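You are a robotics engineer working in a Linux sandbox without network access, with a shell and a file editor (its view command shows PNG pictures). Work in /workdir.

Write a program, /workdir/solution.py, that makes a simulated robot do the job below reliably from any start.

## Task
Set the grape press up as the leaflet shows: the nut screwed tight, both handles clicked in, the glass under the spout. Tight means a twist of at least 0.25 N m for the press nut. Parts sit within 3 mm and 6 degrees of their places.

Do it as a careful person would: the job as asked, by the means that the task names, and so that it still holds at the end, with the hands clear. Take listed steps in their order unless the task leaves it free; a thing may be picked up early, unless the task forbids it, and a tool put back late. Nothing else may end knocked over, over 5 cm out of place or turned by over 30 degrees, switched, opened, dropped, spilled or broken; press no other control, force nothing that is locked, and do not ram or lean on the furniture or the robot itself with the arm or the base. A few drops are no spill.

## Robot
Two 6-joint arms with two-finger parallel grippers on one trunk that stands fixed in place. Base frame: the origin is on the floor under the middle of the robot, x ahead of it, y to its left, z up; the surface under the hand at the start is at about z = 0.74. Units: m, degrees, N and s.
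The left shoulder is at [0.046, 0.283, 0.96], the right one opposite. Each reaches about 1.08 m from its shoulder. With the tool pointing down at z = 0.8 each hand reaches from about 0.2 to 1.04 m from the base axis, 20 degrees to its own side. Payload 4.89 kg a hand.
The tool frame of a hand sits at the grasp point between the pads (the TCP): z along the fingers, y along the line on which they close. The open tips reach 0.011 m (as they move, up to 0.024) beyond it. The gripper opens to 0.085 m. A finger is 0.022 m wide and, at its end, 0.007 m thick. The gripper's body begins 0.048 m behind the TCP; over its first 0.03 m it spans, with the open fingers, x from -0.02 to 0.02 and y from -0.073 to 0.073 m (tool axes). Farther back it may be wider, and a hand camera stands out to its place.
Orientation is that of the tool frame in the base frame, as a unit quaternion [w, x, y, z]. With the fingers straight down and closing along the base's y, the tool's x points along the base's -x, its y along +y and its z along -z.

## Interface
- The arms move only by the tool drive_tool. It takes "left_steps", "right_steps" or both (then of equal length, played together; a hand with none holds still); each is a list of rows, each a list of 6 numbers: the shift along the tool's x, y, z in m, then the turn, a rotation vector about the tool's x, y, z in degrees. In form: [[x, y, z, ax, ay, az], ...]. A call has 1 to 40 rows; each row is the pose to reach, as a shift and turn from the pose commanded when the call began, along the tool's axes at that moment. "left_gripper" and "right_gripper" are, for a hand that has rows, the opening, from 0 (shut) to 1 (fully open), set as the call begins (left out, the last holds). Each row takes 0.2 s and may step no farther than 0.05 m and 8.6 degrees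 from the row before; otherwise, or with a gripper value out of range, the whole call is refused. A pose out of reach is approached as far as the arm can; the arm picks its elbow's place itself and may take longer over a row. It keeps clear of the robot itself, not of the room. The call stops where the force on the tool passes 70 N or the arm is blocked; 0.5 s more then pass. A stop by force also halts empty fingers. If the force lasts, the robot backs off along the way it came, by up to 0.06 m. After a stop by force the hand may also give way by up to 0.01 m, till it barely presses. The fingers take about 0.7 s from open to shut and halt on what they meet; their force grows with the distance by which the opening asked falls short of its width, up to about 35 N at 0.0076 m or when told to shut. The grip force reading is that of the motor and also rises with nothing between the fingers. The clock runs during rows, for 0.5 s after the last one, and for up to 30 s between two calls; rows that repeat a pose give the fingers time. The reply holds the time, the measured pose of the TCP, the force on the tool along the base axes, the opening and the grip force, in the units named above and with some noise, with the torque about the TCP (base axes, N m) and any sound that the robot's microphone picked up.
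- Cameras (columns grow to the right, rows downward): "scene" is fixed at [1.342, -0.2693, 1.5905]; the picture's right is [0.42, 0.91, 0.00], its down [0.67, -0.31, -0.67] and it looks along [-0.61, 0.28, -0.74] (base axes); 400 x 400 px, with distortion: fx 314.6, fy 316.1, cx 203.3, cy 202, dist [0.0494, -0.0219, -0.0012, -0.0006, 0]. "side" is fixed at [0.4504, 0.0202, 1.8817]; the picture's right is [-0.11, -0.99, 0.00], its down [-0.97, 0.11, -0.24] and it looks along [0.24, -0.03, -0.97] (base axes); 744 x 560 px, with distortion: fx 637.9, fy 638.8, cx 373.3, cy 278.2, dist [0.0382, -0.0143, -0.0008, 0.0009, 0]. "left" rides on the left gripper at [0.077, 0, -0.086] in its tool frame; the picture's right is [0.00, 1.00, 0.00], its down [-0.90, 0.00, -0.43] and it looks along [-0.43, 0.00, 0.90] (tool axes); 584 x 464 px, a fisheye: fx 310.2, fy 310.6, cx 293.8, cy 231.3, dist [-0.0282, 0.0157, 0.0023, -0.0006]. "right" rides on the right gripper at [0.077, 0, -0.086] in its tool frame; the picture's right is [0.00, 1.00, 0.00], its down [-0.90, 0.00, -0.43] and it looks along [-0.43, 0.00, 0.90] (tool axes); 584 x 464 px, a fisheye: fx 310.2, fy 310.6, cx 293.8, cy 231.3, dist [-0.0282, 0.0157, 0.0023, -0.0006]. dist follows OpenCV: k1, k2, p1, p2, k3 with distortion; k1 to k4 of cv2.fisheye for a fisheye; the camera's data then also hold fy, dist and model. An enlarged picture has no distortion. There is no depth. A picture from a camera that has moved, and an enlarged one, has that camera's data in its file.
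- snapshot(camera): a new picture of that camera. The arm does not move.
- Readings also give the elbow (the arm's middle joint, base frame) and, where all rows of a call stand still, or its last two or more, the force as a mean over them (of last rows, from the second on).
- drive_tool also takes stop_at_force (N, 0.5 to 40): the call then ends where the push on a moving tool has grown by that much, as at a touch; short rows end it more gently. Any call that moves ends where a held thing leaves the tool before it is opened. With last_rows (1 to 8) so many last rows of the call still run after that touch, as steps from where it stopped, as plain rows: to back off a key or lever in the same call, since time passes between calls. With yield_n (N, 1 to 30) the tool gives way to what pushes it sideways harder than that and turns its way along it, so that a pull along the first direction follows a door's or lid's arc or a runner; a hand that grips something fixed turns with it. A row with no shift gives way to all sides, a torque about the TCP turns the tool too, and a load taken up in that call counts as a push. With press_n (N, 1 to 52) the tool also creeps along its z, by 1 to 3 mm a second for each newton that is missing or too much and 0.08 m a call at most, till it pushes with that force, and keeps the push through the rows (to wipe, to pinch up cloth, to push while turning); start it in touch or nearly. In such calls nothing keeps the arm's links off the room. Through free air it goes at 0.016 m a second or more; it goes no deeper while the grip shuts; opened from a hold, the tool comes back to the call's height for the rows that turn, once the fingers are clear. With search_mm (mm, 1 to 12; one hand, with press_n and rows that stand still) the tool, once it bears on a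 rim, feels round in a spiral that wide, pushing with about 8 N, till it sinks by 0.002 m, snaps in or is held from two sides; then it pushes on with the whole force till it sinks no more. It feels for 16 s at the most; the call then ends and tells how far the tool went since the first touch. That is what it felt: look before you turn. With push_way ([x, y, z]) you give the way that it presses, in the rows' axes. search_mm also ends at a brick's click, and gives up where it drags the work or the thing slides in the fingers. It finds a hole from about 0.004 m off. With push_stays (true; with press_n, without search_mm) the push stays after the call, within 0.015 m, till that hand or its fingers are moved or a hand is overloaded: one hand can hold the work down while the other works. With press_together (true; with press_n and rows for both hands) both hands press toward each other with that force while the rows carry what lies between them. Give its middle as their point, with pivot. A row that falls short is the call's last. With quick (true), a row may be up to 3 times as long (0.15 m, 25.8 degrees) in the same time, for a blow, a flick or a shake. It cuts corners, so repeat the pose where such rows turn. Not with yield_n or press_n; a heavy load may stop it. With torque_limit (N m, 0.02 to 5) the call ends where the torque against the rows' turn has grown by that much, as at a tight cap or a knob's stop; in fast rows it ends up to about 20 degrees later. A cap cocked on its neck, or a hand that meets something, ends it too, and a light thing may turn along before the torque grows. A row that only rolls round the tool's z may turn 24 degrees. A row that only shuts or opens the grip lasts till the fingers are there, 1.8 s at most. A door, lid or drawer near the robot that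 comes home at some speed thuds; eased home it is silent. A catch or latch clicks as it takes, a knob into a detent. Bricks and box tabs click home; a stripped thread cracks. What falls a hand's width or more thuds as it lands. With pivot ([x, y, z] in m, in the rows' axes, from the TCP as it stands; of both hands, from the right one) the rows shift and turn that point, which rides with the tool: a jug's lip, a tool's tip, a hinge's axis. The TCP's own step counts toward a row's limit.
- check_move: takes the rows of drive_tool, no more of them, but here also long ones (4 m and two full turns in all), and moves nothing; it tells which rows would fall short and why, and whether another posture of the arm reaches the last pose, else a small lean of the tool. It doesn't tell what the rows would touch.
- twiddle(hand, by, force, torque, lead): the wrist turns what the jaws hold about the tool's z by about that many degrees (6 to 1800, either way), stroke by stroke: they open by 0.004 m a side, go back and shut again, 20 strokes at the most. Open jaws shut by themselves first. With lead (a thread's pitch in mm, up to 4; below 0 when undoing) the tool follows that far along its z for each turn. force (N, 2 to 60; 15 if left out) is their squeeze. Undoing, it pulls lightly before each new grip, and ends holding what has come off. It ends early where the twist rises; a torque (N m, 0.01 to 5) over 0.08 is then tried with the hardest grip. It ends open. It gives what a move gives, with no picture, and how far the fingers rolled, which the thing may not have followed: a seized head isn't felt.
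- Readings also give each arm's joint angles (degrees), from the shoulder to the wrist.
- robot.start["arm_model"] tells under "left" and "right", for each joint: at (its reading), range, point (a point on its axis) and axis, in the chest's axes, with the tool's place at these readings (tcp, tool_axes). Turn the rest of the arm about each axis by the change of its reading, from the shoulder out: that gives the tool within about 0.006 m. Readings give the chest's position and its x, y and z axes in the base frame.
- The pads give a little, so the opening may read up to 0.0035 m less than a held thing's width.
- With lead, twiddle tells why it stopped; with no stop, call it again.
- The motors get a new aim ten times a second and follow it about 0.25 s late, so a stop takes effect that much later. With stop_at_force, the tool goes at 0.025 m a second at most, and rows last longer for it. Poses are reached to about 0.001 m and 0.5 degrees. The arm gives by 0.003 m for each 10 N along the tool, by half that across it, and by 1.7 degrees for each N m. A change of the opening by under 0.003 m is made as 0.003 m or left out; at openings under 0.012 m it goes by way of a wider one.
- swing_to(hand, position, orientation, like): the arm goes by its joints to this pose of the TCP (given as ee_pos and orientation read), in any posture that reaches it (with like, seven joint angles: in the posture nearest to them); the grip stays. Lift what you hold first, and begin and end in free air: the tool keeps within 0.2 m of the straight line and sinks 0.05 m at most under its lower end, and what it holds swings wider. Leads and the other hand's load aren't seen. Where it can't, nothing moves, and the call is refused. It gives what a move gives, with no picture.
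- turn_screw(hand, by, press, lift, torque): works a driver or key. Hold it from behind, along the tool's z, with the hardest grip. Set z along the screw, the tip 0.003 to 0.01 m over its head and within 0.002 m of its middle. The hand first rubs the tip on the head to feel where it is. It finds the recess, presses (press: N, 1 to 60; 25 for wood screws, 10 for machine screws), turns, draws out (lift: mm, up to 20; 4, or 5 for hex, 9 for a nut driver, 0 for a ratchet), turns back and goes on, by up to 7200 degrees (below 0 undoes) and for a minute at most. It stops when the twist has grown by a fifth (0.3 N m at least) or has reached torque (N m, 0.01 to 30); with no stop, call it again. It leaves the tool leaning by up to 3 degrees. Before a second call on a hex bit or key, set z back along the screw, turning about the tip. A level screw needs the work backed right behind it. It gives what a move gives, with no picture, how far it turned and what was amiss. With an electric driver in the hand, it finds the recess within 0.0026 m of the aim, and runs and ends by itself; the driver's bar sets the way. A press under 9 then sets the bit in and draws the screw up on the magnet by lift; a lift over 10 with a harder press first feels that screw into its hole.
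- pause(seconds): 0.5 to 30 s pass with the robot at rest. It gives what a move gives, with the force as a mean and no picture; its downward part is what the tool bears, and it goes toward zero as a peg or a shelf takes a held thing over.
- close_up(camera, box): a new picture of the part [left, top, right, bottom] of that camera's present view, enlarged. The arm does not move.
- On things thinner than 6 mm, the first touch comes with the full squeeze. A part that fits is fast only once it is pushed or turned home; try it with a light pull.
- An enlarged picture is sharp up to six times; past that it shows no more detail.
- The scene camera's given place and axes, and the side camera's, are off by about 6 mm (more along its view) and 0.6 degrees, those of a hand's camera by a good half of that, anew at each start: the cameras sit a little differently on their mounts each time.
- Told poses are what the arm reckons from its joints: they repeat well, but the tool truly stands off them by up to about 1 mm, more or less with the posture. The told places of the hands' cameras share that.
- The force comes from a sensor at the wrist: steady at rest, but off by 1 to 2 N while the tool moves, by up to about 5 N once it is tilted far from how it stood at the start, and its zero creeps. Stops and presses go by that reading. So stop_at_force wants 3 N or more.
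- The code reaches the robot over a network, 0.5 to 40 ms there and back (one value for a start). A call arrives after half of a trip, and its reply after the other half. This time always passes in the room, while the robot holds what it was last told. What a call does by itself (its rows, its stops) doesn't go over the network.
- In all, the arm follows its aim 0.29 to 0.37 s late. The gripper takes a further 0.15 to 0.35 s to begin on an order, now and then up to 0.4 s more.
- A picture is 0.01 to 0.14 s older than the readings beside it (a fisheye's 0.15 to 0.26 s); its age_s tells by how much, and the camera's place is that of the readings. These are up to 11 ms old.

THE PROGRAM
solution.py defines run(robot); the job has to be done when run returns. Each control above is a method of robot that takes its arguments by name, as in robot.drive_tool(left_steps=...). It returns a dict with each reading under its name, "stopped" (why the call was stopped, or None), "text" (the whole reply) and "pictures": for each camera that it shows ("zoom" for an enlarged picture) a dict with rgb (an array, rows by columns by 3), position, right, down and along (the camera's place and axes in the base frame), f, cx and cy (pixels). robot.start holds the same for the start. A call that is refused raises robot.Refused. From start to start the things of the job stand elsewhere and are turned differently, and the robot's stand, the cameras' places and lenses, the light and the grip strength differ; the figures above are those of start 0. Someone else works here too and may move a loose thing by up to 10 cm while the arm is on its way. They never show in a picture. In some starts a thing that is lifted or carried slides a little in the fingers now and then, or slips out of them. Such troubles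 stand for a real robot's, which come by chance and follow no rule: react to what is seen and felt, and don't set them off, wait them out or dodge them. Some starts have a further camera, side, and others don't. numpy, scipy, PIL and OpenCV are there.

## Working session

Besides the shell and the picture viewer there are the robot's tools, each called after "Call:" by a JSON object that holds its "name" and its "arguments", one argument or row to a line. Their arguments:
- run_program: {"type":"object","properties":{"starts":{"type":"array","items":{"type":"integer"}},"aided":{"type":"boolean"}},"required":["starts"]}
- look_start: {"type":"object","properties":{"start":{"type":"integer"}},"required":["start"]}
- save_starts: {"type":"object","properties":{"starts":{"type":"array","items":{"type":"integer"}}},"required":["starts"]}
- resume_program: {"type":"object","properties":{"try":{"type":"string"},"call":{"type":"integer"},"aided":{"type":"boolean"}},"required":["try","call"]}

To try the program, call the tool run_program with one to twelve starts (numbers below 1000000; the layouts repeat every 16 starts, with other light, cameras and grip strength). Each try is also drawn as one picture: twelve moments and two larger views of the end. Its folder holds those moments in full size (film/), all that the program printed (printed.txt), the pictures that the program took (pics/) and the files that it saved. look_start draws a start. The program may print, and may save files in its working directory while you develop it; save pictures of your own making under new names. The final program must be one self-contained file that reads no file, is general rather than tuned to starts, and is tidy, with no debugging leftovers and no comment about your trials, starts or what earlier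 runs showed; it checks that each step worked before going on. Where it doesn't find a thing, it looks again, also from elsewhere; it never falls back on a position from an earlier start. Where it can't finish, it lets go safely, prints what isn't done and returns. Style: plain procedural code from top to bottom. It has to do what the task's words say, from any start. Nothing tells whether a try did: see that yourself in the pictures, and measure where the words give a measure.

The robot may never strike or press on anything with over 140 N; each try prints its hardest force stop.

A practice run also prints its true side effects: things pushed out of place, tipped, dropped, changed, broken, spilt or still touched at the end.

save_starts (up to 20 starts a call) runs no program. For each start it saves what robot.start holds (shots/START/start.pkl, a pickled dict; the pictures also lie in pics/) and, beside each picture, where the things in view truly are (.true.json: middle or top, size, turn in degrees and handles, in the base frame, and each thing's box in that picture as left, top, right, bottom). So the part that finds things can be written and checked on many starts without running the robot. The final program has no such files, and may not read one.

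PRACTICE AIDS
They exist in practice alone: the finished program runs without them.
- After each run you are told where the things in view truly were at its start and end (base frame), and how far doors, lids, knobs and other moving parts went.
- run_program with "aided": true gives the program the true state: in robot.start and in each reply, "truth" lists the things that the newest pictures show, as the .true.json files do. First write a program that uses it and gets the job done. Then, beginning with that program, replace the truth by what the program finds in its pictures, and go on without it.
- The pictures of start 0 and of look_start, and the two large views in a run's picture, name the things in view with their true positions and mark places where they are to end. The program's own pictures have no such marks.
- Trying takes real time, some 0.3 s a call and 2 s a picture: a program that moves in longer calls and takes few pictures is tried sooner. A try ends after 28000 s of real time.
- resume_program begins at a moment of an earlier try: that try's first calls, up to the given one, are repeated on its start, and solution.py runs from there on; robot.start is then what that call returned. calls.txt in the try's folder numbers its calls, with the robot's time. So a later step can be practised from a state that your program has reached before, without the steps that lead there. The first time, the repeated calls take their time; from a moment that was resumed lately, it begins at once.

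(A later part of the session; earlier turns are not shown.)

```bash
cd /workdir && cat src/40_fit.py src/45_search.py
```

```text
# ---------------------------------------------------------------- matching meshes with pictures

def camera_pose(picture):
    axes = np.array([picture["right"], picture["down"], picture["along"]]).T
    return frame(picture["position"], Rotation.from_matrix(axes).as_matrix())


def make_view(picture):
    """An enlarged picture with its camera and its sharp colour gradients."""
    rgb = picture["rgb"].astype(np.float32)
    sharp = cv2.GaussianBlur(rgb, (0, 0), 0.9) - cv2.GaussianBlur(rgb, (0, 0), 3.5)
    dx = cv2.Sobel(sharp, cv2.CV_32F, 1, 0, scale=1 / 8)
    dy = cv2.Sobel(sharp, cv2.CV_32F, 0, 1, scale=1 / 8)
    grain = float(np.percentile(np.sqrt((dx ** 2 + dy ** 2).sum(2))[::3, ::3], 35))
    return Record(rgb=picture["rgb"], dx=dx, dy=dy, floor=0.35 + 1.6 * grain, camera=camera_pose(picture),
                  f=picture["f"], centre=np.array([picture["cx"], picture["cy"]]), screens=np.zeros((0, 3, 3)))


def project(view, points):
    local = apply(inverse(view.camera), points)
    return local[..., :2] / np.maximum(local[..., 2:], 1e-3) * view.f + view.centre


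def rays(view, pixels):
    flat = (np.asarray(pixels, float) - view.centre) / view.f
    return np.concatenate([flat, np.ones(flat.shape[:-1] + (1,))], -1) @ view.camera[:3, :3].T


def on_level(view, pixels, height):
    """Where the rays through these pixels meet a level plane."""
    way, eye = rays(view, pixels), view.camera[:3, 3]
    return eye + way * (height - eye[2]) / np.minimum(way[..., 2:], -1e-3)


def in_picture(view, pixels, margin=3):
    size = np.array(view.rgb.shape[1::-1])
    return ((pixels > margin) & (pixels < size - 1 - margin)).all(-1)


def hidden(eye, points, triangles, slack=0.7 * MM):
    """Which points lie behind one of the triangles, seen from the eye."""
    triangles = triangles - eye
    a, b, c = triangles[:, 0], triangles[:, 1], triangles[:, 2]
    volume = (a * np.cross(b, c)).sum(1)
    front = volume < -1e-12
    if not front.any() or not len(points):
        return np.zeros(len(points), bool)
    way = (points - eye).astype(np.float32)
    u, v, w = (way @ (np.cross(p[front], q[front]) / volume[front, None]).T.astype(np.float32)
               for p, q in ((b, c), (c, a), (a, b)))
    limit = 1 + slack / np.linalg.norm(way, axis=1, keepdims=True)
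    return ((np.minimum(np.minimum(u, v), w) >= 0) & (u + v + w > limit)).any(1)


def edge_points(view, model, pose, count):
    """Evenly spread points on the model's visible edges, and their directions, in the model's frame."""
    eye = apply(inverse(pose), view.camera[:3, 3])
    sight = unit(eye - model.ends.mean(1))
    facing = (model.normals * sight[:, None]).sum(2) > 0
    shown = (facing[:, 0] != facing[:, 1]) | (model.crease & (facing[:, 0] | model.clear))
    ends = model.ends[shown]
    pixels = project(view, apply(pose, ends))
    lengths = np.minimum(np.linalg.norm(pixels[:, 1] - pixels[:, 0], axis=1), 1000) + 1e-6
    total = np.cumsum(lengths)
    count = int(min(count, total[-1] / 2.5)) + 1
    marks = (np.arange(count) + 0.5) * total[-1] / count
    which = np.searchsorted(total, marks)
    along = ends[which, 1] - ends[which, 0]
    points = ends[which, 1] - along * ((total[which] - marks) / lengths[which])[:, None]
    keep = in_picture(view, project(view, apply(pose, points)))
    if not model.clear:
        keep[keep] = ~hidden(eye, points[keep], model.triangles)
    keep[keep] = ~hidden(view.camera[:3, 3], apply(pose, points[keep]), view.screens)
    return points[keep], unit(along[keep])


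def edge_search(view, pose, points, directions, reach):
    """The picture's edges across each point: their offsets in pixels and strengths from 0 to 1."""
    pixels = project(view, apply(pose, points))
    tangent = unit(project(view, apply(pose, points + directions * 1e-4)) - pixels)
    normal = tangent[:, ::-1] * (1, -1)
    steps = np.arange(-reach - 1, reach + 2)
    line = pixels[:, None] + steps[None, :, None] * normal[:, None]
    dx = dy = 0
    for slide in (-2.2, 0, 2.2):
        at = (line + slide * tangent[:, None]).astype(np.float32)
        dx = dx + cv2.remap(view.dx, at, None, cv2.INTER_LINEAR) / 3
        dy = dy + cv2.remap(view.dy, at, None, cv2.INTER_LINEAR) / 3
    nx, ny = normal.T.astype(np.float32)[:, :, None, None]
    across = np.sqrt(((dx * nx + dy * ny) ** 2).sum(2))
    askew = np.sqrt(((dx * ny - dy * nx) ** 2).sum(2))
    before, middle, after = across[:, :-2], across[:, 1:-1], across[:, 2:]
    around = cv2.dilate(across, np.ones((1, 9), np.uint8))[:, 1:-1]
    peak = (middle >= before) & (middle > after) & (middle > 0.25 * around)
    offsets = steps[1:-1] + np.clip(0.5 * (before - after) / np.minimum(before + after - 2 * middle, -1e-6), -0.5, 0.5)
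    clean = np.maximum(middle - 1.5 * askew[:, 1:-1], 0)
    strength = peak * clean ** 2 / (clean ** 2 + view.floor ** 2) * np.sqrt(middle / (around + 1e-6))
    return pixels, normal, offsets, strength


def edge_pull(view, pose, points, found, blur):
    """How far, how surely and by what motion each point is drawn to the edges found near it."""
    pixels, normal, offsets, strength = found
    world = apply(pose, points)
    gap = offsets - ((project(view, world) - pixels) * normal).sum(1)[:, None]
    share = strength * np.exp(-0.5 * (gap / blur) ** 2)
    total = share.sum(1)
    local = apply(inverse(view.camera), world)
    slope = np.c_[normal, -(normal * local[:, :2]).sum(1) / local[:, 2]] * view.f / local[:, 2:]
    push = slope @ view.camera[:3, :3].T
    by_pose = np.c_[push, np.cross(world - pose[:3, 3], push)]
    by_camera = -np.c_[slope, np.cross(local, slope)]
    return (share * gap).sum(1) / (total + 1e-9), total / (total + 0.25), np.c_[by_pose, by_camera]


def blur_stages(views, pose, reach):
    """Ever smaller blurs (in pixels), beginning with one that bridges an error of reach."""
    scale = sum(view.f / np.linalg.norm(view.camera[:3, 3] - pose[:3, 3]) for view in views) / max(len(views), 1)
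    first = max(reach * scale * 0.6, 1.5)
    return np.geomspace(first, 1.0, int(np.ceil(np.log(first) / np.log(1.9))) + 1)


def fit_pose(views, model, start, reach, spread=(20, 20, 20, 30, 30, 30), count=260, calibrate=False):
    """The pose near start at which the model's edges lie on those of the views.

    spread tells how far start may be off along and about the frame's axes, in mm and degrees.
    With calibrate, the views' camera is moved on its mount as well.
    """
    spread = np.r_[spread, (8, 8, 8, 1, 1, 1) if calibrate else np.full(6, 1e-4)]
    stiffness = 1 / (spread * np.tile([MM] * 3 + [np.radians(1)] * 3, 2)) ** 2
    pose = start
    for blur in blur_stages(views, start, reach):
        seen = []
        for view in views:
            points, directions = edge_points(view, model, pose, count)
            if len(points) > 5:
                seen.append((view, points, edge_search(view, pose, points, directions, int(2.5 * blur) + 3)))
        for _ in range(6):
            matrix, side = np.diag(stiffness), -stiffness * np.r_[difference(pose, start), np.zeros(6)]
            for view, points, found in seen:
                gap, weight, slopes = edge_pull(view, pose, points, found, blur)
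                weighted = slopes.T * weight * 40 / (260 * blur ** 2)
                matrix, side = matrix + weighted @ slopes, side + weighted @ gap
            step = 1.3 * np.linalg.solve(matrix, side)
            pose = nudged(pose, step[:6])
            for view in views if calibrate else ():
                view.camera = view.camera @ nudged(np.eye(4), step[6:])
    return pose


def support(views, model, pose, count=300, slack=1.3):
    """The share of the model's visible edges that the views bear out, for the direction in which it is least."""
    marks, lines = np.zeros(0), np.zeros((0, 3))
    for view in views:
        points, directions = edge_points(view, model, pose, count)
        if len(points) > 5:
            _, _, offsets, strength = edge_search(view, pose, points, directions, 5)
            marks = np.r_[marks, (strength * np.exp(-0.5 * (offsets / slack) ** 2)).max(1)]
            lines = np.r_[lines, directions]
    across = np.eye(3) - lines[:, :, None] * lines[:, None]
    borne = np.tensordot(marks, across, 1) + 3 * np.eye(3) * marks.sum() / (len(marks) + 1)
    weakest = np.linalg.eigvals(np.linalg.solve(across.sum(0) + 3 * np.eye(3), borne)).real.min()
    return float(weakest * min(len(marks) / 60, 1))
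# ---------------------------------------------------------------- searching pictures for things

BINS = 8
LEVEL = 0.005


def thin_edges(view, mask):
    """The pixels on a picture's edges, the edges' directions there and their strengths from 0 to 1."""
    xx, xy, yy = (cv2.GaussianBlur((a * b).sum(2), (0, 0), 1.0)
                  for a, b in ((view.dx, view.dx), (view.dx, view.dy), (view.dy, view.dy)))
    size = np.hypot(xx - yy, 2 * xy) ** 0.5
    angle = 0.5 * np.arctan2(2 * xy, xx - yy)
    normal = np.dstack([np.cos(angle), np.sin(angle)])
    pixels = np.indices(size.shape, np.float32)[::-1].transpose(1, 2, 0)
    beside = np.maximum(*(cv2.remap(size, pixels + side * normal, None, cv2.INTER_LINEAR) for side in BOTH))
    around = cv2.dilate(size, np.ones((9, 9), np.uint8))
    keep = (mask > 0) & (size >= beside) & (size > 0.6 * view.floor) & (size > 0.3 * around)
    return pixels[keep], normal[keep][:, ::-1] * (1, -1), size[keep] ** 2 / (size[keep] ** 2 + (1.5 * view.floor) ** 2)


def on_long_line(pixels, tangents, length):
    """Which of these edge pixels line up with more than so many others."""
    long = np.zeros(len(pixels), bool)
    for angle in np.radians(np.arange(0, 180, 0.4)):
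        normal = np.array([np.cos(angle), np.sin(angle)])
        along = np.flatnonzero(np.abs(tangents @ normal) < 0.15)
        lane = (pixels[along] @ normal + 1000).astype(int)
        counts = np.convolve(np.bincount(lane, minlength=1), (1, 1, 1), "same")
        long[along[counts[lane] > length]] = True
    return long


def open_ground(view, covers):
    """A mask of the pixels that neither the fingers nor these sets of triangles cover."""
    mask = np.zeros(view.rgb.shape[:2], np.uint8)
    mask[4:-4, 4:-4] = 1
    for triangles in [view.screens, *covers]:
        ahead = (apply(inverse(view.camera), triangles)[..., 2] > 0.02).all(1)
        for corners in project(view, triangles[ahead]).astype(np.int32):
            cv2.fillConvexPoly(mask, corners, 0)
    return cv2.erode(mask, np.ones((7, 7), np.uint8))


def edge_volume(views, low, high, cell, covers=(), longest=None):
    """How well the views agree on a level edge, by height, direction and place within a box.
    Straight edges over the longest length hardly count."""
    shape = np.ceil((high - low)[:2] / cell).astype(int)
    heights = np.arange(low[2], high[2] + LEVEL, LEVEL)
    total = np.zeros((len(heights), BINS, *shape), np.float32)
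    seen = np.zeros((len(heights), 1, *shape), np.float32)
    places = np.indices(shape).transpose(1, 2, 0) * cell + low[:2]
    for view in views:
        mask = open_ground(view, covers)
        pixels, tangents, strength = thin_edges(view, mask)
        if longest:
            strength[on_long_line(pixels, tangents, longest * view.f / (view.camera[2, 3] - low[2]))] *= 0.3
        way = on_level(view, pixels + tangents, low[2]) - on_level(view, pixels, low[2])
        bins = np.arctan2(way[:, 1], way[:, 0]) * BINS / np.pi
        for level, height in enumerate(heights):
            cells = np.round((on_level(view, pixels, height) - low)[:, :2] / cell).astype(int)
            inside = ((cells >= 0) & (cells < shape)).all(1)
            marks = np.zeros((BINS, *shape), np.float32)
            for near in (np.floor(bins), np.floor(bins) + 1):
                share = strength * np.minimum(1.4 * (1 - np.abs(bins - near)), 1)
                np.maximum.at(marks, (near[inside].astype(int) % BINS, *cells[inside].T), share[inside].astype(np.float32))
            marks = np.array([np.minimum(2.2 * cv2.GaussianBlur(mark, (0, 0), 1.0), 1) for mark in marks])
            total[level] += np.maximum(marks - 0.5 * np.roll(marks, BINS // 2, 0), 0)
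            at = project(view, np.dstack([places, np.full(shape, height)])).astype(np.float32)
            seen[level] += cv2.remap(mask, at, None, cv2.INTER_NEAREST)
    return Record(marks=(200 * total / (seen + 0.4)).astype(np.uint16), low=low, cell=cell)


def top_outline(model, axes, count):
    """Points and directions on the edges that the model, turned so, shows from above: so many that run
    lengthwise, then as many that run crosswise."""
    above = Record(camera=frame((0, 0, 3), turn((180, 0, 0))), f=8000, centre=np.array([1000, 1000]),
                   rgb=np.empty((2000, 2000, 0)), screens=np.zeros((0, 3, 3)))
    points, directions = edge_points(above, model, frame(axes=axes), 2000)
    runs = np.abs(directions @ axes.T)
    lengthwise = runs[:, :2].argmax(1) == np.ptp(model.corners @ axes[:2].T, axis=0).argmax()
    groups = [np.flatnonzero(group & (runs[:, 2] < 0.7)) for group in (lengthwise, ~lengthwise)]
    chosen = np.concatenate([group[np.linspace(0, len(group) - 1, count).astype(int)] for group in groups])
    return points[chosen], directions[chosen]


def footprint(volume, model, pose, scale):
    """The outline in the volume's cells of the model at this pose, scaled about its middle."""
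    corners = apply(pose, model.middle + scale * (model.corners - model.middle))
    return cv2.convexHull(np.round((corners - volume.low)[:, 1::-1] / volume.cell).astype(np.int32))


def best_matches(volume, kind, floors, count):
    """The poses of a kind, resting at one of the floors' heights, that match the volume best."""
    levels, _, rows, columns = volume.marks.shape
    border = int(2 * kind.model.radius / volume.cell) + 2
    marks = np.pad(volume.marks, ((0, 0), (0, 0), (border, border + 1), (border, 0))).reshape(levels, BINS, -1)
    width = columns + border
    best, winner, poses = np.zeros(rows * width, np.uint16), np.zeros(rows * width, np.uint16), []
    step = np.degrees(1.7 * volume.cell / kind.model.radius)
    leans = [(np.eye(3), floor) for floor in floors]
    leans += [(turn((0, 0, way)) @ turn((lean, 0, 0)) @ turn((0, 0, -way)), min(floors))
              for lean in kind.leans for way in range(0, 360, 45)]
    for number, (rest, first, last) in enumerate(kind.rests):
        points, directions = top_outline(kind.model, rest, 32)
        for yaw, (lean, floor) in product(np.arange(first, last, step), leans[:len(floors)] if number else leans):
            axes = turn((0, 0, yaw)) @ lean @ rest
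            pose = frame(-axes @ kind.model.middle * (1, 1, 0) + (floor - (kind.model.corners @ axes[2]).min()) * UP, axes)
            at, way = apply(pose, points), directions @ axes.T
            offsets = (np.round(at[:, :2] / volume.cell).astype(int) + border) @ (width, 1)
            heights = np.round((at[:, 2] - volume.low[2]) / LEVEL).astype(int)
            bins = np.round(np.arctan2(way[:, 1], way[:, 0]) * BINS / np.pi).astype(int) % BINS
            sums = np.zeros((2, rows * width), np.uint16)
            for k in np.flatnonzero((heights >= 0) & (heights < levels)):
                sums[k // 32] += marks[heights[k], bins[k], offsets[k]:offsets[k] + rows * width]
            score = sums[0] + np.minimum(*sums)
            winner[score > best] = len(poses)
            np.maximum(best, score, out=best)
            poses.append(pose)
    best, winner = best.reshape(rows, width)[:, :columns].copy(), winner.reshape(rows, width)
    matches = []
    for _ in range(count):
        row, column = np.unravel_index(best.argmax(), best.shape)
        matches.append(shift(*(volume.low[:2] + volume.cell * np.array([row, column]))) @ poses[winner[row, column]])
        cv2.fillConvexPoly(best, footprint(volume, kind.model, matches[-1], 0.6 if kind.model.radius < 0.1 else 0.1), 0)
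        cv2.circle(best, (int(column), int(row)), 4, 0, -1)
    return matches


def erase(volume, thing):
    """Take a thing's own edges out of the volume."""
    volume.marks *= cv2.fillConvexPoly(np.ones(volume.marks.shape[2:], np.uint8), footprint(volume, thing.model, thing.pose, 1), 0)


def views_of(views, model, pose):
    return [view for view in views if in_picture(view, project(view, apply(pose, model.middle)), -20).any()
            or model.radius > 0.1]


def best_fit(views, kind, start, reach, twins=()):
    """The thing of this kind near start, tried also after the twins' turns."""
    spread = (5, 5, 5, 10, 10, 10) if kind.leans else (9, 9, 1, 0.2, 0.2, 5)
    views = views_of(views, kind.model, start)
    thing = Record(kind=kind, model=kind.model, pose=start, support=0)
    for twin in [np.eye(4), *twins]:
        pose = fit_pose(views, kind.model, start @ twin, reach, spread)
        borne = support(views, kind.model, pose)
        if borne > thing.support:
            thing.pose, thing.support = pose, borne
    return thing


def pick_out(views, volume, kind, floors, count, others, doubts=()):
    """Up to count things of a kind that the views bear out and that don't run into the others.
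    Less is made of one that only a single view shows whole, or that lies at a doubted place."""
    fits = [best_fit(views, kind, match, 2 * volume.cell) for match in best_matches(volume, kind, floors, 8 + 4 * count)]
    fits = [best_fit(views, kind, fit.pose, 2 * volume.cell, kind.twins) if kind.twins else fit
            for fit in fits if fit.support > 0.6 * kind.least]
    for fit in fits:
        corners = apply(fit.pose, kind.model.corners)
        whole = sum(in_picture(view, project(view, corners)).all() for view in views)
        fit.support *= 0.85 if whole < 2 and kind.grips else 1
        fit.support *= 0.85 ** sum(np.linalg.norm(centre_of(fit) - place) < 0.02 for place in doubts)
    found = []
    for thing in sorted(fits, key=lambda thing: -thing.support):
        if len(found) < count and thing.support > kind.least and not any(
                overlap(thing, other) for other in [*others, *found]):
            found.append(thing)
    return found


def overlap(thing, other):
    """Whether a good share of the thing lies within the other's box."""
    local = apply(inverse(other.pose) @ thing.pose, thing.model.skin)
    inside = np.min([depth_outside(bulk, apply(inverse(bulk.pose), local)) for bulk in other.model.bulks], 0)
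    return (inside < (2 * MM if other.model is thing.model else -2 * MM)).mean() > 0.2
```

```bash
cd /workdir && cat src/50_arm.py src/60_find.py
```

```text
# ---------------------------------------------------------------- the arms

FULLY_OPEN = 0.085
LINK_RADIUS = 0.065


def make_arm(job, name):
    """An arm with its lengths, taken from the robot's own model of it."""
    start = job.robot.start
    model, picture = start["arm_model"][name], start["pictures"][name]
    chest = frame(start["chest position"], np.array(start["chest axes"]).T)
    base, shoulder, _, elbow, housing, knuckle, flange = apply(chest, model["point"])
    across, tcp = chest[:3, :3] @ model["axis"][1], apply(chest, model["tcp"])
    way = unit(tcp - flange)
    wrist = tcp + way * ((knuckle - tcp) @ way)
    return Record(job=job, name=name, side=np.sign(base[1]), base=base, offset=(wrist - base) @ across,
                  upper=np.linalg.norm(np.cross(elbow - shoulder, across)),
                  fore=np.linalg.norm(np.cross(housing - elbow, across)),
                  link=np.linalg.norm(wrist - knuckle), length=np.linalg.norm(tcp - wrist),
                  lens=(picture["f"], np.array([picture["cx"], picture["cy"]]), np.array(picture["rgb"].shape[1::-1])),
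                  mount=inverse(tool_pose(start, name)) @ camera_pose(picture), correction=np.eye(4),
                  aim=tool_pose(start, name), opening=FULLY_OPEN, held=None, grip=None, grasp=None)


def tool_pose(reply, name):
    w, x, y, z = reply[name + "_orientation"]
    return frame(reply[name + "_ee_pos"], Rotation.from_quat([x, y, z, w]).as_matrix())


def reading(arm, what):
    return np.array(arm.job.reply[f"{arm.name}_{what}"])


def other_arm(arm):
    return next(other for other in arm.job.arms if other is not arm)


def wrist_frame(arm, place, way):
    """The wrist's place, the directions along and across the arm, and that of the wrist's middle link."""
    wrist = place - arm.length * way
    out = wrist - arm.base
    azimuth = np.arctan2(out[1], out[0]) - np.arcsin(np.clip(arm.offset / np.hypot(out[0], out[1]), -1, 1))
    ahead, across = np.array([np.cos(azimuth), np.sin(azimuth), 0]), np.array([-np.sin(azimuth), np.cos(azimuth), 0])
    return wrist, ahead, across, unit(np.cross(way, across))


def rolled(arm, place, way, roll):
    """The tool's pose for a place, a direction of the fingers and an angle of the last joint."""
    back = -turn(way * roll) @ wrist_frame(arm, place, way)[3]
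    return frame(place, np.array([back, np.cross(way, back), way]).T)


def posture(arm, pose):
    """The last joint's angle, points along the links, and how easy the pose is (below 0: out of reach)."""
    way = pose[:3, 2]
    wrist, ahead, across, link = wrist_frame(arm, pose[:3, 3], way)
    knuckle = wrist - arm.link * link
    housing = knuckle - arm.offset * across
    span = np.linalg.norm(housing - arm.base)
    line = (housing - arm.base) / span
    part = min((span ** 2 + arm.upper ** 2 - arm.fore ** 2) / (2 * span), arm.upper)
    elbow = arm.base + part * line + np.sqrt(arm.upper ** 2 - part ** 2) * np.cross(line, across)
    roll = float(np.degrees(np.arctan2(pose[:3, 1] @ link, -pose[:3, 0] @ link)))
    ease = min((arm.upper + arm.fore - 0.012 - span) / 0.06, (170 - abs(roll)) / 20,
               (65 - abs(angle_between(way, across) - 90)) / 25, (wrist[0] - 0.27) / 0.06, (span - 0.2) / 0.06, 1)
    chain = np.array([elbow, housing, knuckle, wrist, wrist + 0.06 * way])
    return Record(roll=roll, ease=ease, links=np.linspace(chain[:-1], chain[1:], 6).reshape(-1, 3))


def hand_at(opening):
    return gripper(round(min(opening, FULLY_OPEN) / MM))


def obstacles(arm, *ignored):
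    """All that is known to stand about, with the other hand."""
    other = other_arm(arm)
    known = [thing for thing in arm.job.things if thing.pose is not None and thing not in (arm.held, *ignored)]
    return known + [Record(model=hand_at(other.opening), pose=other.aim)]


def room(arm, pose, skin, things, limit):
    """The free room round the arm with these points on its tool, up to limit; below 0 if it can't stand so."""
    stance = posture(arm, pose)
    if stance.ease < 0:
        return -1.0
    other = other_arm(arm)
    apart = np.linalg.norm(stance.links[:, None] - posture(other, other.aim).links, axis=2).min() - 2 * LINK_RADIUS
    limit = min(limit, apart, clearance(stance.links, things, limit + LINK_RADIUS) - LINK_RADIUS)
    return clearance(apply(pose, skin), things, limit) if limit > 0 else limit


def carried_skin(arm, opening):
    """Points on the hand and on what it holds, in the tool's frame. An empty hand is to open so wide."""
    if arm.held:
        return np.concatenate([hand_at(arm.opening).skin[::3], apply(arm.grasp, arm.held.model.skin[::2])])
    return hand_at(opening).skin[::3]


def straight(start, end, step=0.04, angle=7.5):
    """Poses along the straight way from start to end."""
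    change = difference(end, start)
    count = int(max(np.linalg.norm(change[:3]) / step, np.degrees(np.linalg.norm(change[3:])) / angle)) + 1
    return [nudged(start, change * (k + 1) / count) for k in range(count)]


def sweep(arm, start, end):
    """Poses along a straight line on which the last joint turns evenly, and so stays within its range."""
    first, last = posture(arm, start).roll, posture(arm, end).roll
    lean = turn_vector(swing(start[:3, 2], end[:3, 2]))
    count = 1
    while True:
        poses = [rolled(arm, start[:3, 3] + (end - start)[:3, 3] * share, turn(lean * share) @ start[:3, 2],
                        first + (last - first) * share) for share in np.linspace(0, 1, count + 1)]
        steps = np.array([difference(b, a) for a, b in zip(poses, poses[1:])])
        excess = max(np.linalg.norm(steps[:, :3], axis=1).max() / 0.04, np.linalg.norm(steps[:, 3:], axis=1).max() / 0.135)
        if excess <= 1 or count > 150:
            return poses[1:]
        count = int(count * excess) + 1


def route(arm, goal, opening=FULLY_OPEN):
    """The lowest way to goal that stays in reach and clear of everything, or None."""
    things, skin = obstacles(arm), carried_skin(arm, opening)
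    ends = (arm.aim, goal)
    rooms = [room(arm, end, skin, things, 0.03) for end in ends]
    if rooms[1] < 0:
        return None

    def free(pose, care):
        need = care * min(0.025, *(0.7 * near - MM + 0.2 * np.linalg.norm((pose - end)[:2, 3])
                                   for near, end in zip(np.maximum(rooms, 0), ends)))
        return room(arm, pose, skin, things, need + MM) >= need

    def above(end, height, pull, plumb):
        place = end[:3, 3] + pull * unit((arm.base - end[:3, 3]) * (1, 1, 0))
        place[2] = max(place[2], height)
        return rolled(arm, place, -UP if plumb else end[:3, 2], posture(arm, end).roll)

    for care, plumb, pull in product((1, 0.4), (False, True), (0, 0.05, 0.11, 0.18)):
        for height in TABLE_HEIGHT + np.array([0, 0.13, 0.19, 0.25, 0.3, 0.35, 0.41]):
            stops = [arm.aim, above(arm.aim, height, pull, plumb), above(goal, height, pull, plumb), goal]
            legs = [sweep(arm, a, b) for a, b in zip(stops, stops[1:]) if not np.allclose(a, b, atol=1e-4)]
            poses = [pose for leg in legs for pose in leg + leg[-1:]] or [goal]
            if all(free(pose, care) for pose in poses[::-4]) and all(free(pose, care) for pose in poses):
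                return poses
    return None


def drive(arm, poses, opening=None, **options):
    """Lead the tool through the poses, in as many calls as they need; returns why it stopped, or None."""
    job = arm.job
    if opening is not None:
        options[arm.name + "_gripper"] = float(np.clip(opening / FULLY_OPEN, 0, 1))
    while poses:
        rows = []
        for pose in poses[:40]:
            step = inverse(arm.aim) @ pose
            row = np.r_[step[:3, 3], turn_vector(step[:3, :3])]
            if np.linalg.norm(row[3:]) > 170:
                break
            rows.append(row.round(6).tolist())
        job.reply = job.robot.drive_tool(**{arm.name + "_steps": rows}, **options)
        last, poses = poses[len(rows) - 1], poses[len(rows):]
        measured, stopped = tool_pose(job.reply, arm.name), job.reply["stopped"]
        error = difference(measured, last)
        astray = np.linalg.norm(error[:3]) > 2 * MM or np.linalg.norm(error[3:]) > 0.02
        arm.aim = measured if stopped or astray or "press_n" in options else nudged(last, 0.25 * error)
        arm.opening = float(np.clip(reading(arm, "grip_width"), 0, FULLY_OPEN))
        if arm.held:
            part, arm.held.pose = arm.held, measured @ arm.grasp
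            if arm.opening < 0.5 * arm.grip.width or "left the tool" in (stopped or ""):
                arm.held = None
                lose(part)
                raise RuntimeError(f"the {part.kind.name} has slipped out of the fingers")
        if stopped:
            return stopped
        if astray and poses:
            poses = straight(arm.aim, poses[0]) + poses[1:]
    return None


def glide(arm, poses, opening=None):
    """Move through free air and come to rest."""
    end = poses[-1]
    for _ in range(3):
        stopped = drive(arm, poses + [end] * 2, opening)
        if stopped:
            raise RuntimeError(f"the {arm.name} arm was stopped: {stopped}")
        if np.linalg.norm((arm.aim - end)[:3, 3]) < 1.5 * MM:
            return
        poses = straight(arm.aim, end, 0.01)
    raise RuntimeError(f"the {arm.name} arm doesn't get there")


def feel(arm, goal, force, step=0.002):
    """Move straight toward goal until something is touched; returns whether it was."""
    return drive(arm, straight(arm.aim, goal, step, 3) + [goal] * 2, stop_at_force=force) is not None


def travel(arm, goal, opening=FULLY_OPEN):
    """Go to goal by a free way, if there is one; returns whether there was."""
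    poses = route(arm, goal, opening)
    if poses:
        glide(arm, poses, None if arm.held else opening)
    return bool(poses)


def go_to(arm, goal, opening=FULLY_OPEN):
    """Go to goal, if need be by way of the arm's resting place."""
    if not (travel(arm, goal, opening) or park(arm) and travel(arm, goal, opening)):
        raise RuntimeError(f"there is no free way for the {arm.name} arm")


def park(arm):
    """Take the arm to its resting place; returns whether it is there."""
    goal = rolled(arm, np.array([0.45, 0.52 * arm.side, TABLE_HEIGHT + 0.33]), -UP, 0)
    return np.linalg.norm((goal - arm.aim)[:3, 3]) < 0.01 or travel(arm, goal)


# ---------------------------------------------------------------- the hand cameras

def look(arm, centre=None, radius=None):
    """A view enlarged on the ball round centre; without one, on all that the fingers leave free."""
    focal, middle, size = arm.lens
    pixel, half = np.array([middle[0], 0.32 * size[1]]), 0.32 * size[1]
    if centre is not None:
        local = apply(inverse(arm.aim @ arm.mount @ arm.correction), centre)
        pixel = middle + focal * np.radians(angle_between(local, UP)) * unit(local[:2])
        half = np.clip(focal * np.arctan(radius / np.linalg.norm(local)), 50, 170)
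    pixel = np.clip(pixel, half, size - 1 - half)
    box = [int(round(edge)) for edge in np.r_[pixel - half, pixel + half]]
    view = make_view(arm.job.robot.close_up(camera=arm.name, box=box)["pictures"]["zoom"])
    view.tool = frame(reading(arm, "ee_pos"), view.camera[:3, :3] @ arm.mount[:3, :3].T)
    view.camera = view.tool @ arm.mount @ arm.correction
    view.screens = apply(view.tool, hand_at(arm.opening).screens)
    return view


def vantage(arm, target, distance, azimuth, slant):
    """The tool's pose from which its camera sees target along azimuth, slant degrees from the vertical."""
    axes = turn((0, 0, azimuth)) @ turn((0, 180 + 12 - slant, 0))
    sight = axes @ turn((0, -12, 0)) @ UP
    return frame(target - distance * sight - axes @ arm.mount[:3, 3], axes)
# ---------------------------------------------------------------- looking at things

def covers_of(job, thing):
    """The triangles of all that may hide some of this thing."""
    near = [other for other in job.things if other is not thing and other.pose is not None
            and other.model not in (TABLE, BOARD) and not other.model.clear
            and np.linalg.norm(centre_of(other) - centre_of(thing)) < other.model.radius + thing.model.radius + 0.12]
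    return np.concatenate([np.zeros((0, 3, 3))] + [apply(other.pose, other.model.triangles) for other in near])


def screened(job, views, thing):
    covers = covers_of(job, thing)
    return [changed(view, screens=np.concatenate([view.screens, covers])) for view in views]


def vantages(arm, thing, distance, slants, count):
    """Free poses with a good sight of the thing that differ as much as they can, the nearest first."""
    things, skin, covers = obstacles(arm), carried_skin(arm, FULLY_OPEN), covers_of(arm.job, thing)
    marks = apply(thing.pose, thing.model.skin[::len(thing.model.skin) // 40])
    poses = [vantage(arm, centre_of(thing), distance, azimuth, slant) for azimuth in range(-180, 180, 30) for slant in slants]
    poses = [pose for pose in poses if posture(arm, pose).ease > 0.3 and room(arm, pose, skin, things, 0.03) > 0.025]
    if not poses:
        return []
    sight = np.array([1 - hidden((pose @ arm.mount)[:3, 3], marks, covers).mean() for pose in poses])
    rolls = np.array([posture(arm, pose).roll for pose in poses])
    apart = np.array([[angle_between((a @ arm.mount)[:3, 2], (b @ arm.mount)[:3, 2]) for b in poses] for a in poses])
    apart = np.minimum(apart, 55) - np.abs(rolls) / 30
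    here = posture(arm, arm.aim).roll
    chosen = [int(np.argmax(sight - np.abs(rolls - here) / 900))]
    while len(chosen) < min(count, len(poses)):
        chosen.append(int(np.argmax(apart[chosen].min(0) * sight)))
    return [poses[k] for k in sorted(chosen, key=lambda k: rolls[k], reverse=bool(here > rolls[chosen].mean()))]


def gather(arm, poses, *focus):
    """Views from those of the poses to which there is a free way."""
    return [look(arm, *focus) for pose in poses if travel(arm, pose)]


def close_views(arm, thing, slants, count, radius):
    """Views from several sides of the ball with this radius round a thing."""
    for distance in (0.2, 0.26, 0.33):
        poses = vantages(arm, thing, distance, slants, count)
        if len(poses) == count:
            break
    return gather(arm, poses, centre_of(thing), radius)


def overview(arm, targets, distance):
    """Wide views of these places from high above."""
    poses = []
    for target in targets:
        choice = [vantage(arm, np.array(target), distance, 0, slant) for slant in range(12, 50, 5)]
        poses += [pose for pose in choice if posture(arm, pose).ease > 0.2][:1]
    return gather(arm, poses)


def refit(job, views, thing, twins=()):
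    """Correct a thing's pose by close views; returns whether they show it."""
    views = screened(job, views, thing)
    found = best_fit(views, thing.kind, thing.pose, 0.005, twins)
    borne = sorted(support([view], thing.model, found.pose) for view in views)
    print("refit", thing.kind.name, show(found.pose), round(found.support, 2), np.round(borne, 2))
    if len(views) < 2 or found.support < 0.9 * thing.kind.least or borne[-2] < 0.6 * thing.kind.least:
        return False
    thing.pose = found.pose
    return True


def call_arm(job, place):
    """The arm on whose side of the press this place lies; the other one is sent out of its way."""
    arm = job.arms[0 if place[1] > job.press.pose[1, 3] else 1]
    park(other_arm(arm))
    return arm


# ---------------------------------------------------------------- the press

def on_press(job, part):
    return inverse(job.press.pose) @ part.pose


def set_press(job, pose):
    """Note where the press is, and with it all that is mounted on it."""
    for part in job.parts:
        if part.seat:
            part.pose = pose @ on_press(job, part)
    job.press.pose = pose


def refit_press(job, views, reach, mounted=()):
    """Correct the press's pose by views of it and of these mounted parts; returns whether all views show it."""
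    model = joined([Record(model=FINE_PRESS, pose=np.eye(4))]
                   + [Record(model=part.model, pose=on_press(job, part)) for part in mounted if not part.model.clear])
    views = screened(job, views, job.press)
    spread = (reach / MM, reach / MM, 0.7, 0.15, 0.15, reach / MM / 2)
    pose = fit_pose(views, model, job.press.pose, reach, spread, 1200)
    borne = [support([view], model, pose, 1200, 1.6) for view in views]
    print("press", step_text(pose, job.press.pose), np.round(borne, 2))
    if not views or min(borne) < 0.33:
        return False
    set_press(job, pose)
    return True


def find_press(arm):
    job = arm.job
    for x, y in ((0.66, 0.03), (0.56, 0.12), (0.76, 0.12), (0.66, -0.1)):
        views = overview(arm, [(x, y * arm.side, TABLE_HEIGHT + 0.1)], 0.42)
        volume = edge_volume(views, np.array([0.3, -0.4, TABLE_HEIGHT]), np.array([1.0, 0.4, TABLE_HEIGHT + 0.15]), 0.004)
        found = pick_out(views, volume, PRESS_KIND, [TABLE_HEIGHT], 1, [])
        if found:
            print("found press", show(found[0].pose), round(found[0].support, 2))
            return set_press(job, found[0].pose)
    raise RuntimeError("the press isn't to be seen")


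def sight_press(arm):
    """See from several sides where the press stands; if it has moved far, find it anew."""
    job = arm.job
    for _ in range(3):
        views = gather(arm, vantages(arm, job.press, 0.32, (12, 32, 50), 3), centre_of(job.press), 0.125)
        if refit_press(job, views, 0.002) or refit_press(job, views, 0.014):
            return
        find_press(arm)
    raise RuntimeError("the press can't be made out")


def calibrate(arm):
    """Find how the arm's camera truly sits on its mount, from views of the press."""
    job, loose = arm.job, (20, 20, 1, 0.1, 0.1, 5)
    for _ in range(4):
        find_press(arm)
        poses = vantages(arm, job.press, 0.3, (12, 32, 55), 4) + vantages(arm, job.press, 0.23, (12, 32), 3)[::-1]
        views = gather(arm, poses, centre_of(job.press), 0.125)
        pose = fit_pose(views, PRESS, job.press.pose, 0.014, loose, 500, True)
        pose = fit_pose(views, FINE_PRESS, pose, 0.002, loose, 1200, True)
        borne = [support([view], FINE_PRESS, pose, 1200) for view in views]
        print("calibration", arm.name, np.round(borne, 2))
        if len(views) > 3 and min(borne) > max(0.3, 0.6 * max(borne)):
            arm.correction = inverse(views[0].tool @ arm.mount) @ views[0].camera
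            return set_press(job, pose)
    raise RuntimeError(f"the {arm.name} camera can't be calibrated")


# ---------------------------------------------------------------- the things on the table

NEAR_PLACES = ((0.54, 0.2), (0.69, 0.2), (0.84, 0.2), (0.84, 0.36), (0.69, 0.36), (0.54, 0.36))
ALL_PLACES = ((0.44, 0.02), (0.44, 0.17), (0.6, 0.17), (0.76, 0.17), (0.9, 0.02), (0.9, 0.17), (0.9, 0.33), (0.76, 0.33),
              (0.76, 0.47), (0.6, 0.47), (0.6, 0.33), (0.44, 0.33), (0.44, 0.47))


def survey(arm, places):
    """Wide views of places on the arm's side of the table, told by their x and their way out from the press."""
    middle = arm.job.press.pose[1, 3]
    return overview(arm, [(x, middle + arm.side * y, TABLE_HEIGHT) for x, y in places], 0.39)


def search_box(views):
    """The corners of the space above the table that these views show."""
    corners = np.concatenate([on_level(view, [(0, 0), (0, 1), (1, 0), (1, 1)] * np.array(view.rgb.shape[1::-1]), TABLE_HEIGHT)
                              for view in views])
    return (np.r_[np.maximum(corners.min(0)[:2], (0.3, -0.7)), TABLE_HEIGHT],
            np.r_[np.minimum(corners.max(0)[:2], (1.1, 0.7)), TABLE_HEIGHT + 0.07])


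def busy_patterns(job):
    """The triangles of the basket and the print, whose many edges would mislead a search."""
    tops = {PRESS_KIND: PRESS_TOP, LEAFLET_KIND: LEAFLET_TOP}
    return [apply(thing.pose, tops[thing.kind].triangles) for thing in job.things if thing.kind in tops]


def find_large(job, views, kind):
    """Find the leaflet or the boards anew; returns whether all were found."""
    job.things = [thing for thing in job.things if thing.kind is not kind]
    volume = edge_volume(views, *search_box(views), 0.003, busy_patterns(job))
    found = pick_out(views, volume, kind, [TABLE_HEIGHT], kind.count, [job.press])
    print("found", kind.name, [(show(thing.pose), round(thing.support, 2)) for thing in found])
    job.things += found
    return len(found) == kind.count


def find_parts(job, views):
    """Find those parts, and their holders, whose places aren't known."""
    if not views:
        return
    volume = edge_volume(views, *search_box(views), 0.002, busy_patterns(job), 0.16)
    small = job.parts + job.fixtures
    for thing in small:
        if thing.pose is not None and thing not in [arm.held for arm in job.arms]:
            erase(volume, thing)
    for kind in SEARCH_ORDER:
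        missing = [thing for thing in small if thing.kind is kind and thing.pose is None]
        if missing:
            floors = [TABLE_HEIGHT + BOARD_HEIGHT] + [TABLE_HEIGHT] * bool(kind.grips)
            known = [thing for thing in job.things if thing.pose is not None and thing.model is not TABLE]
            doubts = [place for doubted, place in job.doubts if doubted is kind]
            for thing, found in zip(missing, pick_out(views, volume, kind, floors, len(missing), known, doubts)):
                thing.pose = found.pose
                erase(volume, thing)
                print("found", kind.name, show(thing.pose), round(found.support, 2))


def search_round(job, place):
    corners = ((-0.06, -0.07), (0.06, -0.07), (0.06, 0.07), (-0.06, 0.07))
    find_parts(job, overview(call_arm(job, place), [(place[0] + x, place[1] + y, TABLE_HEIGHT) for x, y in corners], 0.36))


def search_table(job):
    views = []
    for arm in job.arms:
        park(other_arm(arm))
        views += survey(arm, ALL_PLACES)
    find_parts(job, views)
    if job.grate.pose is None:
        job.grate.pose = job.holder.pose


def lose(part):
    part.last_seen, part.pose, part.seat = centre_of(part), None, None


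def locate(job, kind):
    """A loose part of this kind, the arm that is to take it, and close views of it."""
    for _ in range(8):
        loose = [part for part in job.parts if part.kind is kind and not part.seat]
        known = [part for part in loose if part.pose is not None]
        lost = [part for part in loose if part.pose is None and part.last_seen is not None]
        if lost:
            place, lost[0].last_seen = lost[0].last_seen, None
            search_round(job, place)
        elif known:
            part = min(known, key=lambda part: part.failures + np.linalg.norm(on_press(job, part)[:2, 3]))
            arm = call_arm(job, centre_of(part))
            views = close_views(arm, part, (15, 30, 45), 2, part.model.radius + 0.02)
            if refit(job, views, part, kind.twins):
                return part, arm, views
            job.doubts.append((kind, centre_of(part)))
            lose(part)
        else:
            search_table(job)
    raise RuntimeError(f"no loose {kind.name} is to be seen")
```

```bash
cd /workdir && cat src/70_hold.py
```

```text
# ---------------------------------------------------------------- planning grips

TAKING_SPARE = 0.012
LEAVING_SPARE = 0.008
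BACK = shift(z=-0.045)
LIFT = 0.05


def raised(pose, height):
    return shift(z=height) @ pose


def merit(arm, poses, opening, things):
    """How well the hand fits at these poses: by its least room, its ease and its roll. None if it doesn't."""
    stances = [posture(arm, pose) for pose in poses]
    ease, free = min(stance.ease for stance in stances), 0.006
    for pose in poses if ease > 0.05 else ():
        free = room(arm, pose, hand_at(opening).skin, things, free)
        if free < 0.0008:
            return None
    return -0.004 / free + 2 * min(ease, 0.6) - abs(stances[0].roll) / 300 if ease > 0.05 else None


def holds(arm, part, pose, grips, spare, offsets=(LIFT * UP,)):
    """For each of the grips with which the hand fits round the part at this pose and at these offsets from it:
    its merit, and the best of the poses that are the same to the part."""
    things, found = obstacles(arm, part), {}
    if len(part.kind.alike) > 2 and angle_between(pose[:3, 2], UP) > 2:
        level = unit(np.cross(UP, pose[:3, 2]))
        pose = frame(pose[:3, 3], np.array([np.cross(level, pose[:3, 2]), level, pose[:3, 2]]).T)
    for grip, alike in product(grips, part.kind.alike):
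        tool = pose @ alike @ grip.pose
        if tool[2, 2] < 0.1:
            poses = [tool, tool @ shift(z=-0.02), tool @ BACK] + [shift(*offset) @ tool for offset in offsets]
            worth = merit(arm, poses, grip.width + spare, things)
            if worth is not None and (grip not in found or worth > found[grip].merit):
                found[grip] = Record(merit=worth, pose=pose @ alike)
    return found


def plans_between(starts, ends):
    """The grips that fit at both places, the best first."""
    plans = [Record(grip=grip, start=starts[grip].pose, end=ends[grip].pose,
                    merit=(starts[grip].merit + ends[grip].merit) / 2 - grip.cost) for grip in starts if grip in ends]
    return sorted(plans, key=lambda plan: -plan.merit)


def free_places(arm, part):
    """Poses in which the part could be put down on the freest spots of the arm's parts board."""
    job = arm.job
    boards = [thing for thing in job.things if thing.model is BOARD and (thing.pose - job.press.pose)[1, 3] * arm.side > 0]
    things = [thing for thing in obstacles(arm, part) if thing.model not in (TABLE, BOARD)]
    spots = [apply(board.pose, (x, y, BOARD_HEIGHT)) for board in boards
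             for x in np.linspace(-0.085, 0.085, 5) for y in np.linspace(-0.07, 0.07, 5)]
    free = [clearance(spot + np.outer((0.01, 0.05, 0.1), UP), things, 0.13) for spot in spots]
    poses = []
    for k in np.argsort(free)[::-1][:4]:
        for yaw, perch in product(range(0, 360, 45), part.kind.perches):
            axes = turn((0, 0, yaw)) @ perch
            pose = frame(spots[k] - axes @ part.model.middle * (1, 1, 0) - (part.model.corners @ axes[2]).min() * UP, axes)
            if clearance(apply(pose, part.model.skin), things, 0.011) > 0.01:
                poses.append(pose)
    return poses


def plans_aside(arm, part, starts, next_grips=None):
    """Plans that put the part on the board, if next grips are given so that one of them can take it there."""
    choices = []
    for pose in free_places(arm, part):
        plans = plans_between(starts, holds(arm, part, pose, starts, LEAVING_SPARE))
        if plans and next_grips is None:
            choices.append((plans[0].merit, plans))
        elif plans:
            onward = plans_between(holds(arm, part, pose, next_grips, TAKING_SPARE), next_grips)
            choices += [(plans[0].merit + plan.merit, plans) for plan in onward[:1]]
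        if len(choices) == 6:
            break
    return max(choices, key=lambda choice: choice[0], default=(0, []))[1]


# ---------------------------------------------------------------- taking and putting down

def let_go(arm, opening):
    """Open the fingers and draw them back."""
    arm.held = None
    drive(arm, [arm.aim] * 3, opening)
    glide(arm, straight(arm.aim, arm.aim @ BACK, 0.015))


def take(arm, part, plans, views):
    """Close the fingers on the part and lift it, by the first plan to which there is a way; returns that plan."""
    job = arm.job
    plan = next((plan for plan in plans[:8] if route(arm, plan.start @ plan.grip.pose @ BACK, plan.grip.width + TAKING_SPARE)),
                plans[0])
    grip, opening, part.pose = plan.grip, plan.grip.width + TAKING_SPARE, plan.start
    print("plan", len(plans), round(plan.merit, 2), round(grip.cost, 2), grip.pose[:3].round(3).tolist())
    go_to(arm, part.pose @ grip.pose @ BACK, opening)
    last = [look(arm, centre_of(part), part.model.radius + 0.01)]
    views = screened(job, views + last + last, part)
    pose = fit_pose(views, part.model, part.pose, 0.002, (5, 5, 5, 5, 5, 5))
    borne = support(views[-1:], part.model, pose, slack=2.5)
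    print("before taking", step_text(pose, part.pose), round(borne, 2))
    if borne < 0.7 * part.kind.least:
        lose(part)
        raise RuntimeError(f"the {part.kind.name} has moved")
    part.pose, goal = pose, pose @ grip.pose
    blocked = feel(arm, goal, 5, 0.004) and np.linalg.norm((arm.aim - goal)[:3, 3]) > 0.003
    short = (inverse(arm.aim) @ goal)[2, 3]
    if not blocked:
        drive(arm, [arm.aim] * 4, 0)
    print("grip", arm.opening, round(short * 1000, 1), reading(arm, "gripper_force"), reading(arm, "wrist_force"))
    if blocked or not -0.004 < arm.opening - grip.width < 0.003:
        let_go(arm, opening)
        raise RuntimeError(f"the fingers didn't get round the {part.kind.name}")
    arm.held, arm.grip, arm.grasp = part, grip, shift(z=short) @ inverse(grip.pose)
    glide(arm, straight(arm.aim, raised(arm.aim, LIFT), 0.01))
    return plan


def check_hold(arm):
    """See whether the held part has slid in the fingers; returns whether it could be made out."""
    part = arm.held
    view = look(arm, centre_of(part), part.model.radius + 0.01)
    own = [changed(view, camera=arm.mount @ arm.correction, screens=hand_at(arm.opening).screens)]
    kept = fit_pose(own, part.model, arm.grasp, 0.001, (0.1, 0.3, 0.1, 0.3, 0.5, 1))
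    grasp, borne = kept, support(own, part.model, kept, slack=2.5)
    text = [step_text(kept, arm.grasp), round(borne, 2)]
    sight = unit(apply(kept, part.model.middle) - own[0].camera[:3, 3])
    for span in (0.002, 0.005, 0.01):
        slid = fit_pose(own, part.model, arm.grasp, span, (span / MM, 0.5, span / MM, 0.5, 2 * span / MM, 1.5))
        moved = np.linalg.norm(np.cross(apply(slid, part.model.corners) - apply(kept, part.model.corners), sight), axis=1).max()
        other = support(own, part.model, slid, slack=2.5)
        text += [step_text(slid, arm.grasp), round(other, 2), round(moved * 1000, 1)]
        if moved > MM and other > borne + 0.1:
            grasp, borne = slid, other
            text.append("SLID")
        if borne > 0.7:
            break
    print("in hand", *text)
    arm.grasp, part.pose = grasp, view.tool @ grasp
    return borne > 0.65 * part.kind.least


def put_down(arm, pose):
    """Put the held part down at this pose on a board."""
    part = arm.held
    go_to(arm, raised(pose, LIFT) @ inverse(arm.grasp))
    check_hold(arm)
    glide(arm, straight(arm.aim, raised(pose, LIFT) @ inverse(arm.grasp), 0.01))
    feel(arm, raised(pose, 0.01) @ inverse(arm.grasp), 5, 0.004) or feel(arm, raised(arm.aim, -0.03), 3, 0.001)
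    let_go(arm, arm.grip.width + LEAVING_SPARE)
    print("put down", part.kind.name, show(part.pose))


def put_aside(arm):
    """Put the held part on a free spot of the board, however it is held."""
    grip = changed(arm.grip, pose=inverse(arm.grasp))
    plans = plans_aside(arm, arm.held, {grip: Record(merit=0, pose=arm.held.pose)})
    if not plans:
        raise RuntimeError(f"there is no room for the {arm.held.kind.name}")
    put_down(arm, plans[0].end)


def fetch(job, seat):
    """Take a part for this seat, if need be after putting it down another way.
    Returns the arm and the pose on the press to which it is to bring the part."""
    for _ in range(3):
        part, first, views = locate(job, seat.kind)
        part.failures += 1
        for arm in (first, other_arm(first)):
            park(other_arm(arm))
            offsets = seat.way @ job.press.pose[:3, :3].T
            ends = holds(arm, part, job.press.pose @ goal_of(job, seat), part.kind.grips, LEAVING_SPARE, offsets)
            starts = holds(arm, part, part.pose, part.kind.grips, TAKING_SPARE)
            print("holds", arm.name, len(starts), len(ends))
            if plans := plans_between(starts, ends):
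                plan = take(arm, part, plans, views)
                part.failures = 0
                return arm, inverse(job.press.pose) @ plan.end
            if plans := starts and ends and plans_aside(arm, part, starts, ends):
                put_down(arm, take(arm, part, plans, views).end)
                part.failures = 0
                break
    raise RuntimeError(f"there is no way to hold the {seat.kind.name}")


# ---------------------------------------------------------------- mounting

def seat_tool(arm, goal, offset=(0, 0, 0)):
    """The tool's pose with the held part at goal, shifted by offset; both in the press's frame."""
    return arm.job.press.pose @ shift(*offset) @ goal @ inverse(arm.grasp)


def height_over(arm, goal):
    return (on_press(arm.job, arm.held) - goal)[2, 3]


def check_seat(arm, goal):
    """Look at the held part, then at the press round goal; returns whether the press could be made out."""
    job = arm.job
    if not check_hold(arm):
        raise RuntimeError(f"the {arm.held.kind.name} doesn't sit well in the fingers")
    view = look(arm, apply(job.press.pose, goal[:3, 3] * (0.7, 0.7, 0.8)), 0.1)
    return refit_press(job, [view], 0.003, [part for part in job.parts if part.seat])


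def bring(arm, seat, goal):
    """Carry the held part along the seat's way in, looking at both ends of it; returns whether that way was free."""
    go_to(arm, seat_tool(arm, goal, seat.way[0]))
    if not check_seat(arm, goal):
        sight_press(arm)
        go_to(arm, seat_tool(arm, goal, seat.way[0]))
        check_hold(arm)
    if any(feel(arm, seat_tool(arm, goal, offset), 6, 0.006) for offset in seat.way[1:]):
        return False
    check_seat(arm, goal)
    return not feel(arm, seat_tool(arm, goal, seat.way[-1]), 6)


def settle(arm, goal, slack):
    """Lower the held part into its seat; where it lands on a rim, feel for the way in. Returns whether it is in."""
    feel(arm, raised(arm.aim, -height_over(arm, goal) - slack), 4, 0.001)
    print("touch", round(height_over(arm, goal) * 1000, 1), reading(arm, "wrist_force"))
    if height_over(arm, goal) > slack:
        drive(arm, [arm.aim] * 2, press_n=8, search_mm=3, push_way=(-UP @ arm.aim[:3, :3]).tolist())
        print("search", round(height_over(arm, goal) * 1000, 1))
    return height_over(arm, goal) < slack


def slide_in(arm, goal):
    """Slide the held part, which stands on the press's base, to its goal."""
    glide(arm, [raised(arm.aim, MM)])
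    feel(arm, raised(seat_tool(arm, goal), height_over(arm, goal)), 3, 0.001)
    feel(arm, raised(arm.aim, -3 * MM), 3, 0.001)
    print("slid", show(on_press(arm.job, arm.held)), reading(arm, "wrist_force"))


def mount(job, seat):
    """Fetch a part and set it in its seat; returns the arm that did."""
    arm, goal = fetch(job, seat)
    part = arm.held
    for _ in range(3):
        if bring(arm, seat, goal) and settle(arm, goal, seat.slack):
            if seat.way[-1][0]:
                slide_in(arm, goal)
            let_go(arm, arm.grip.width + LEAVING_SPARE)
            part.seat, part.fast = seat, False
            return arm
        glide(arm, straight(arm.aim, raised(arm.aim, max(seat.way[-1][2] - height_over(arm, goal), 0.005)), 0.005))
    raise RuntimeError(f"the {part.kind.name} doesn't go in")
```

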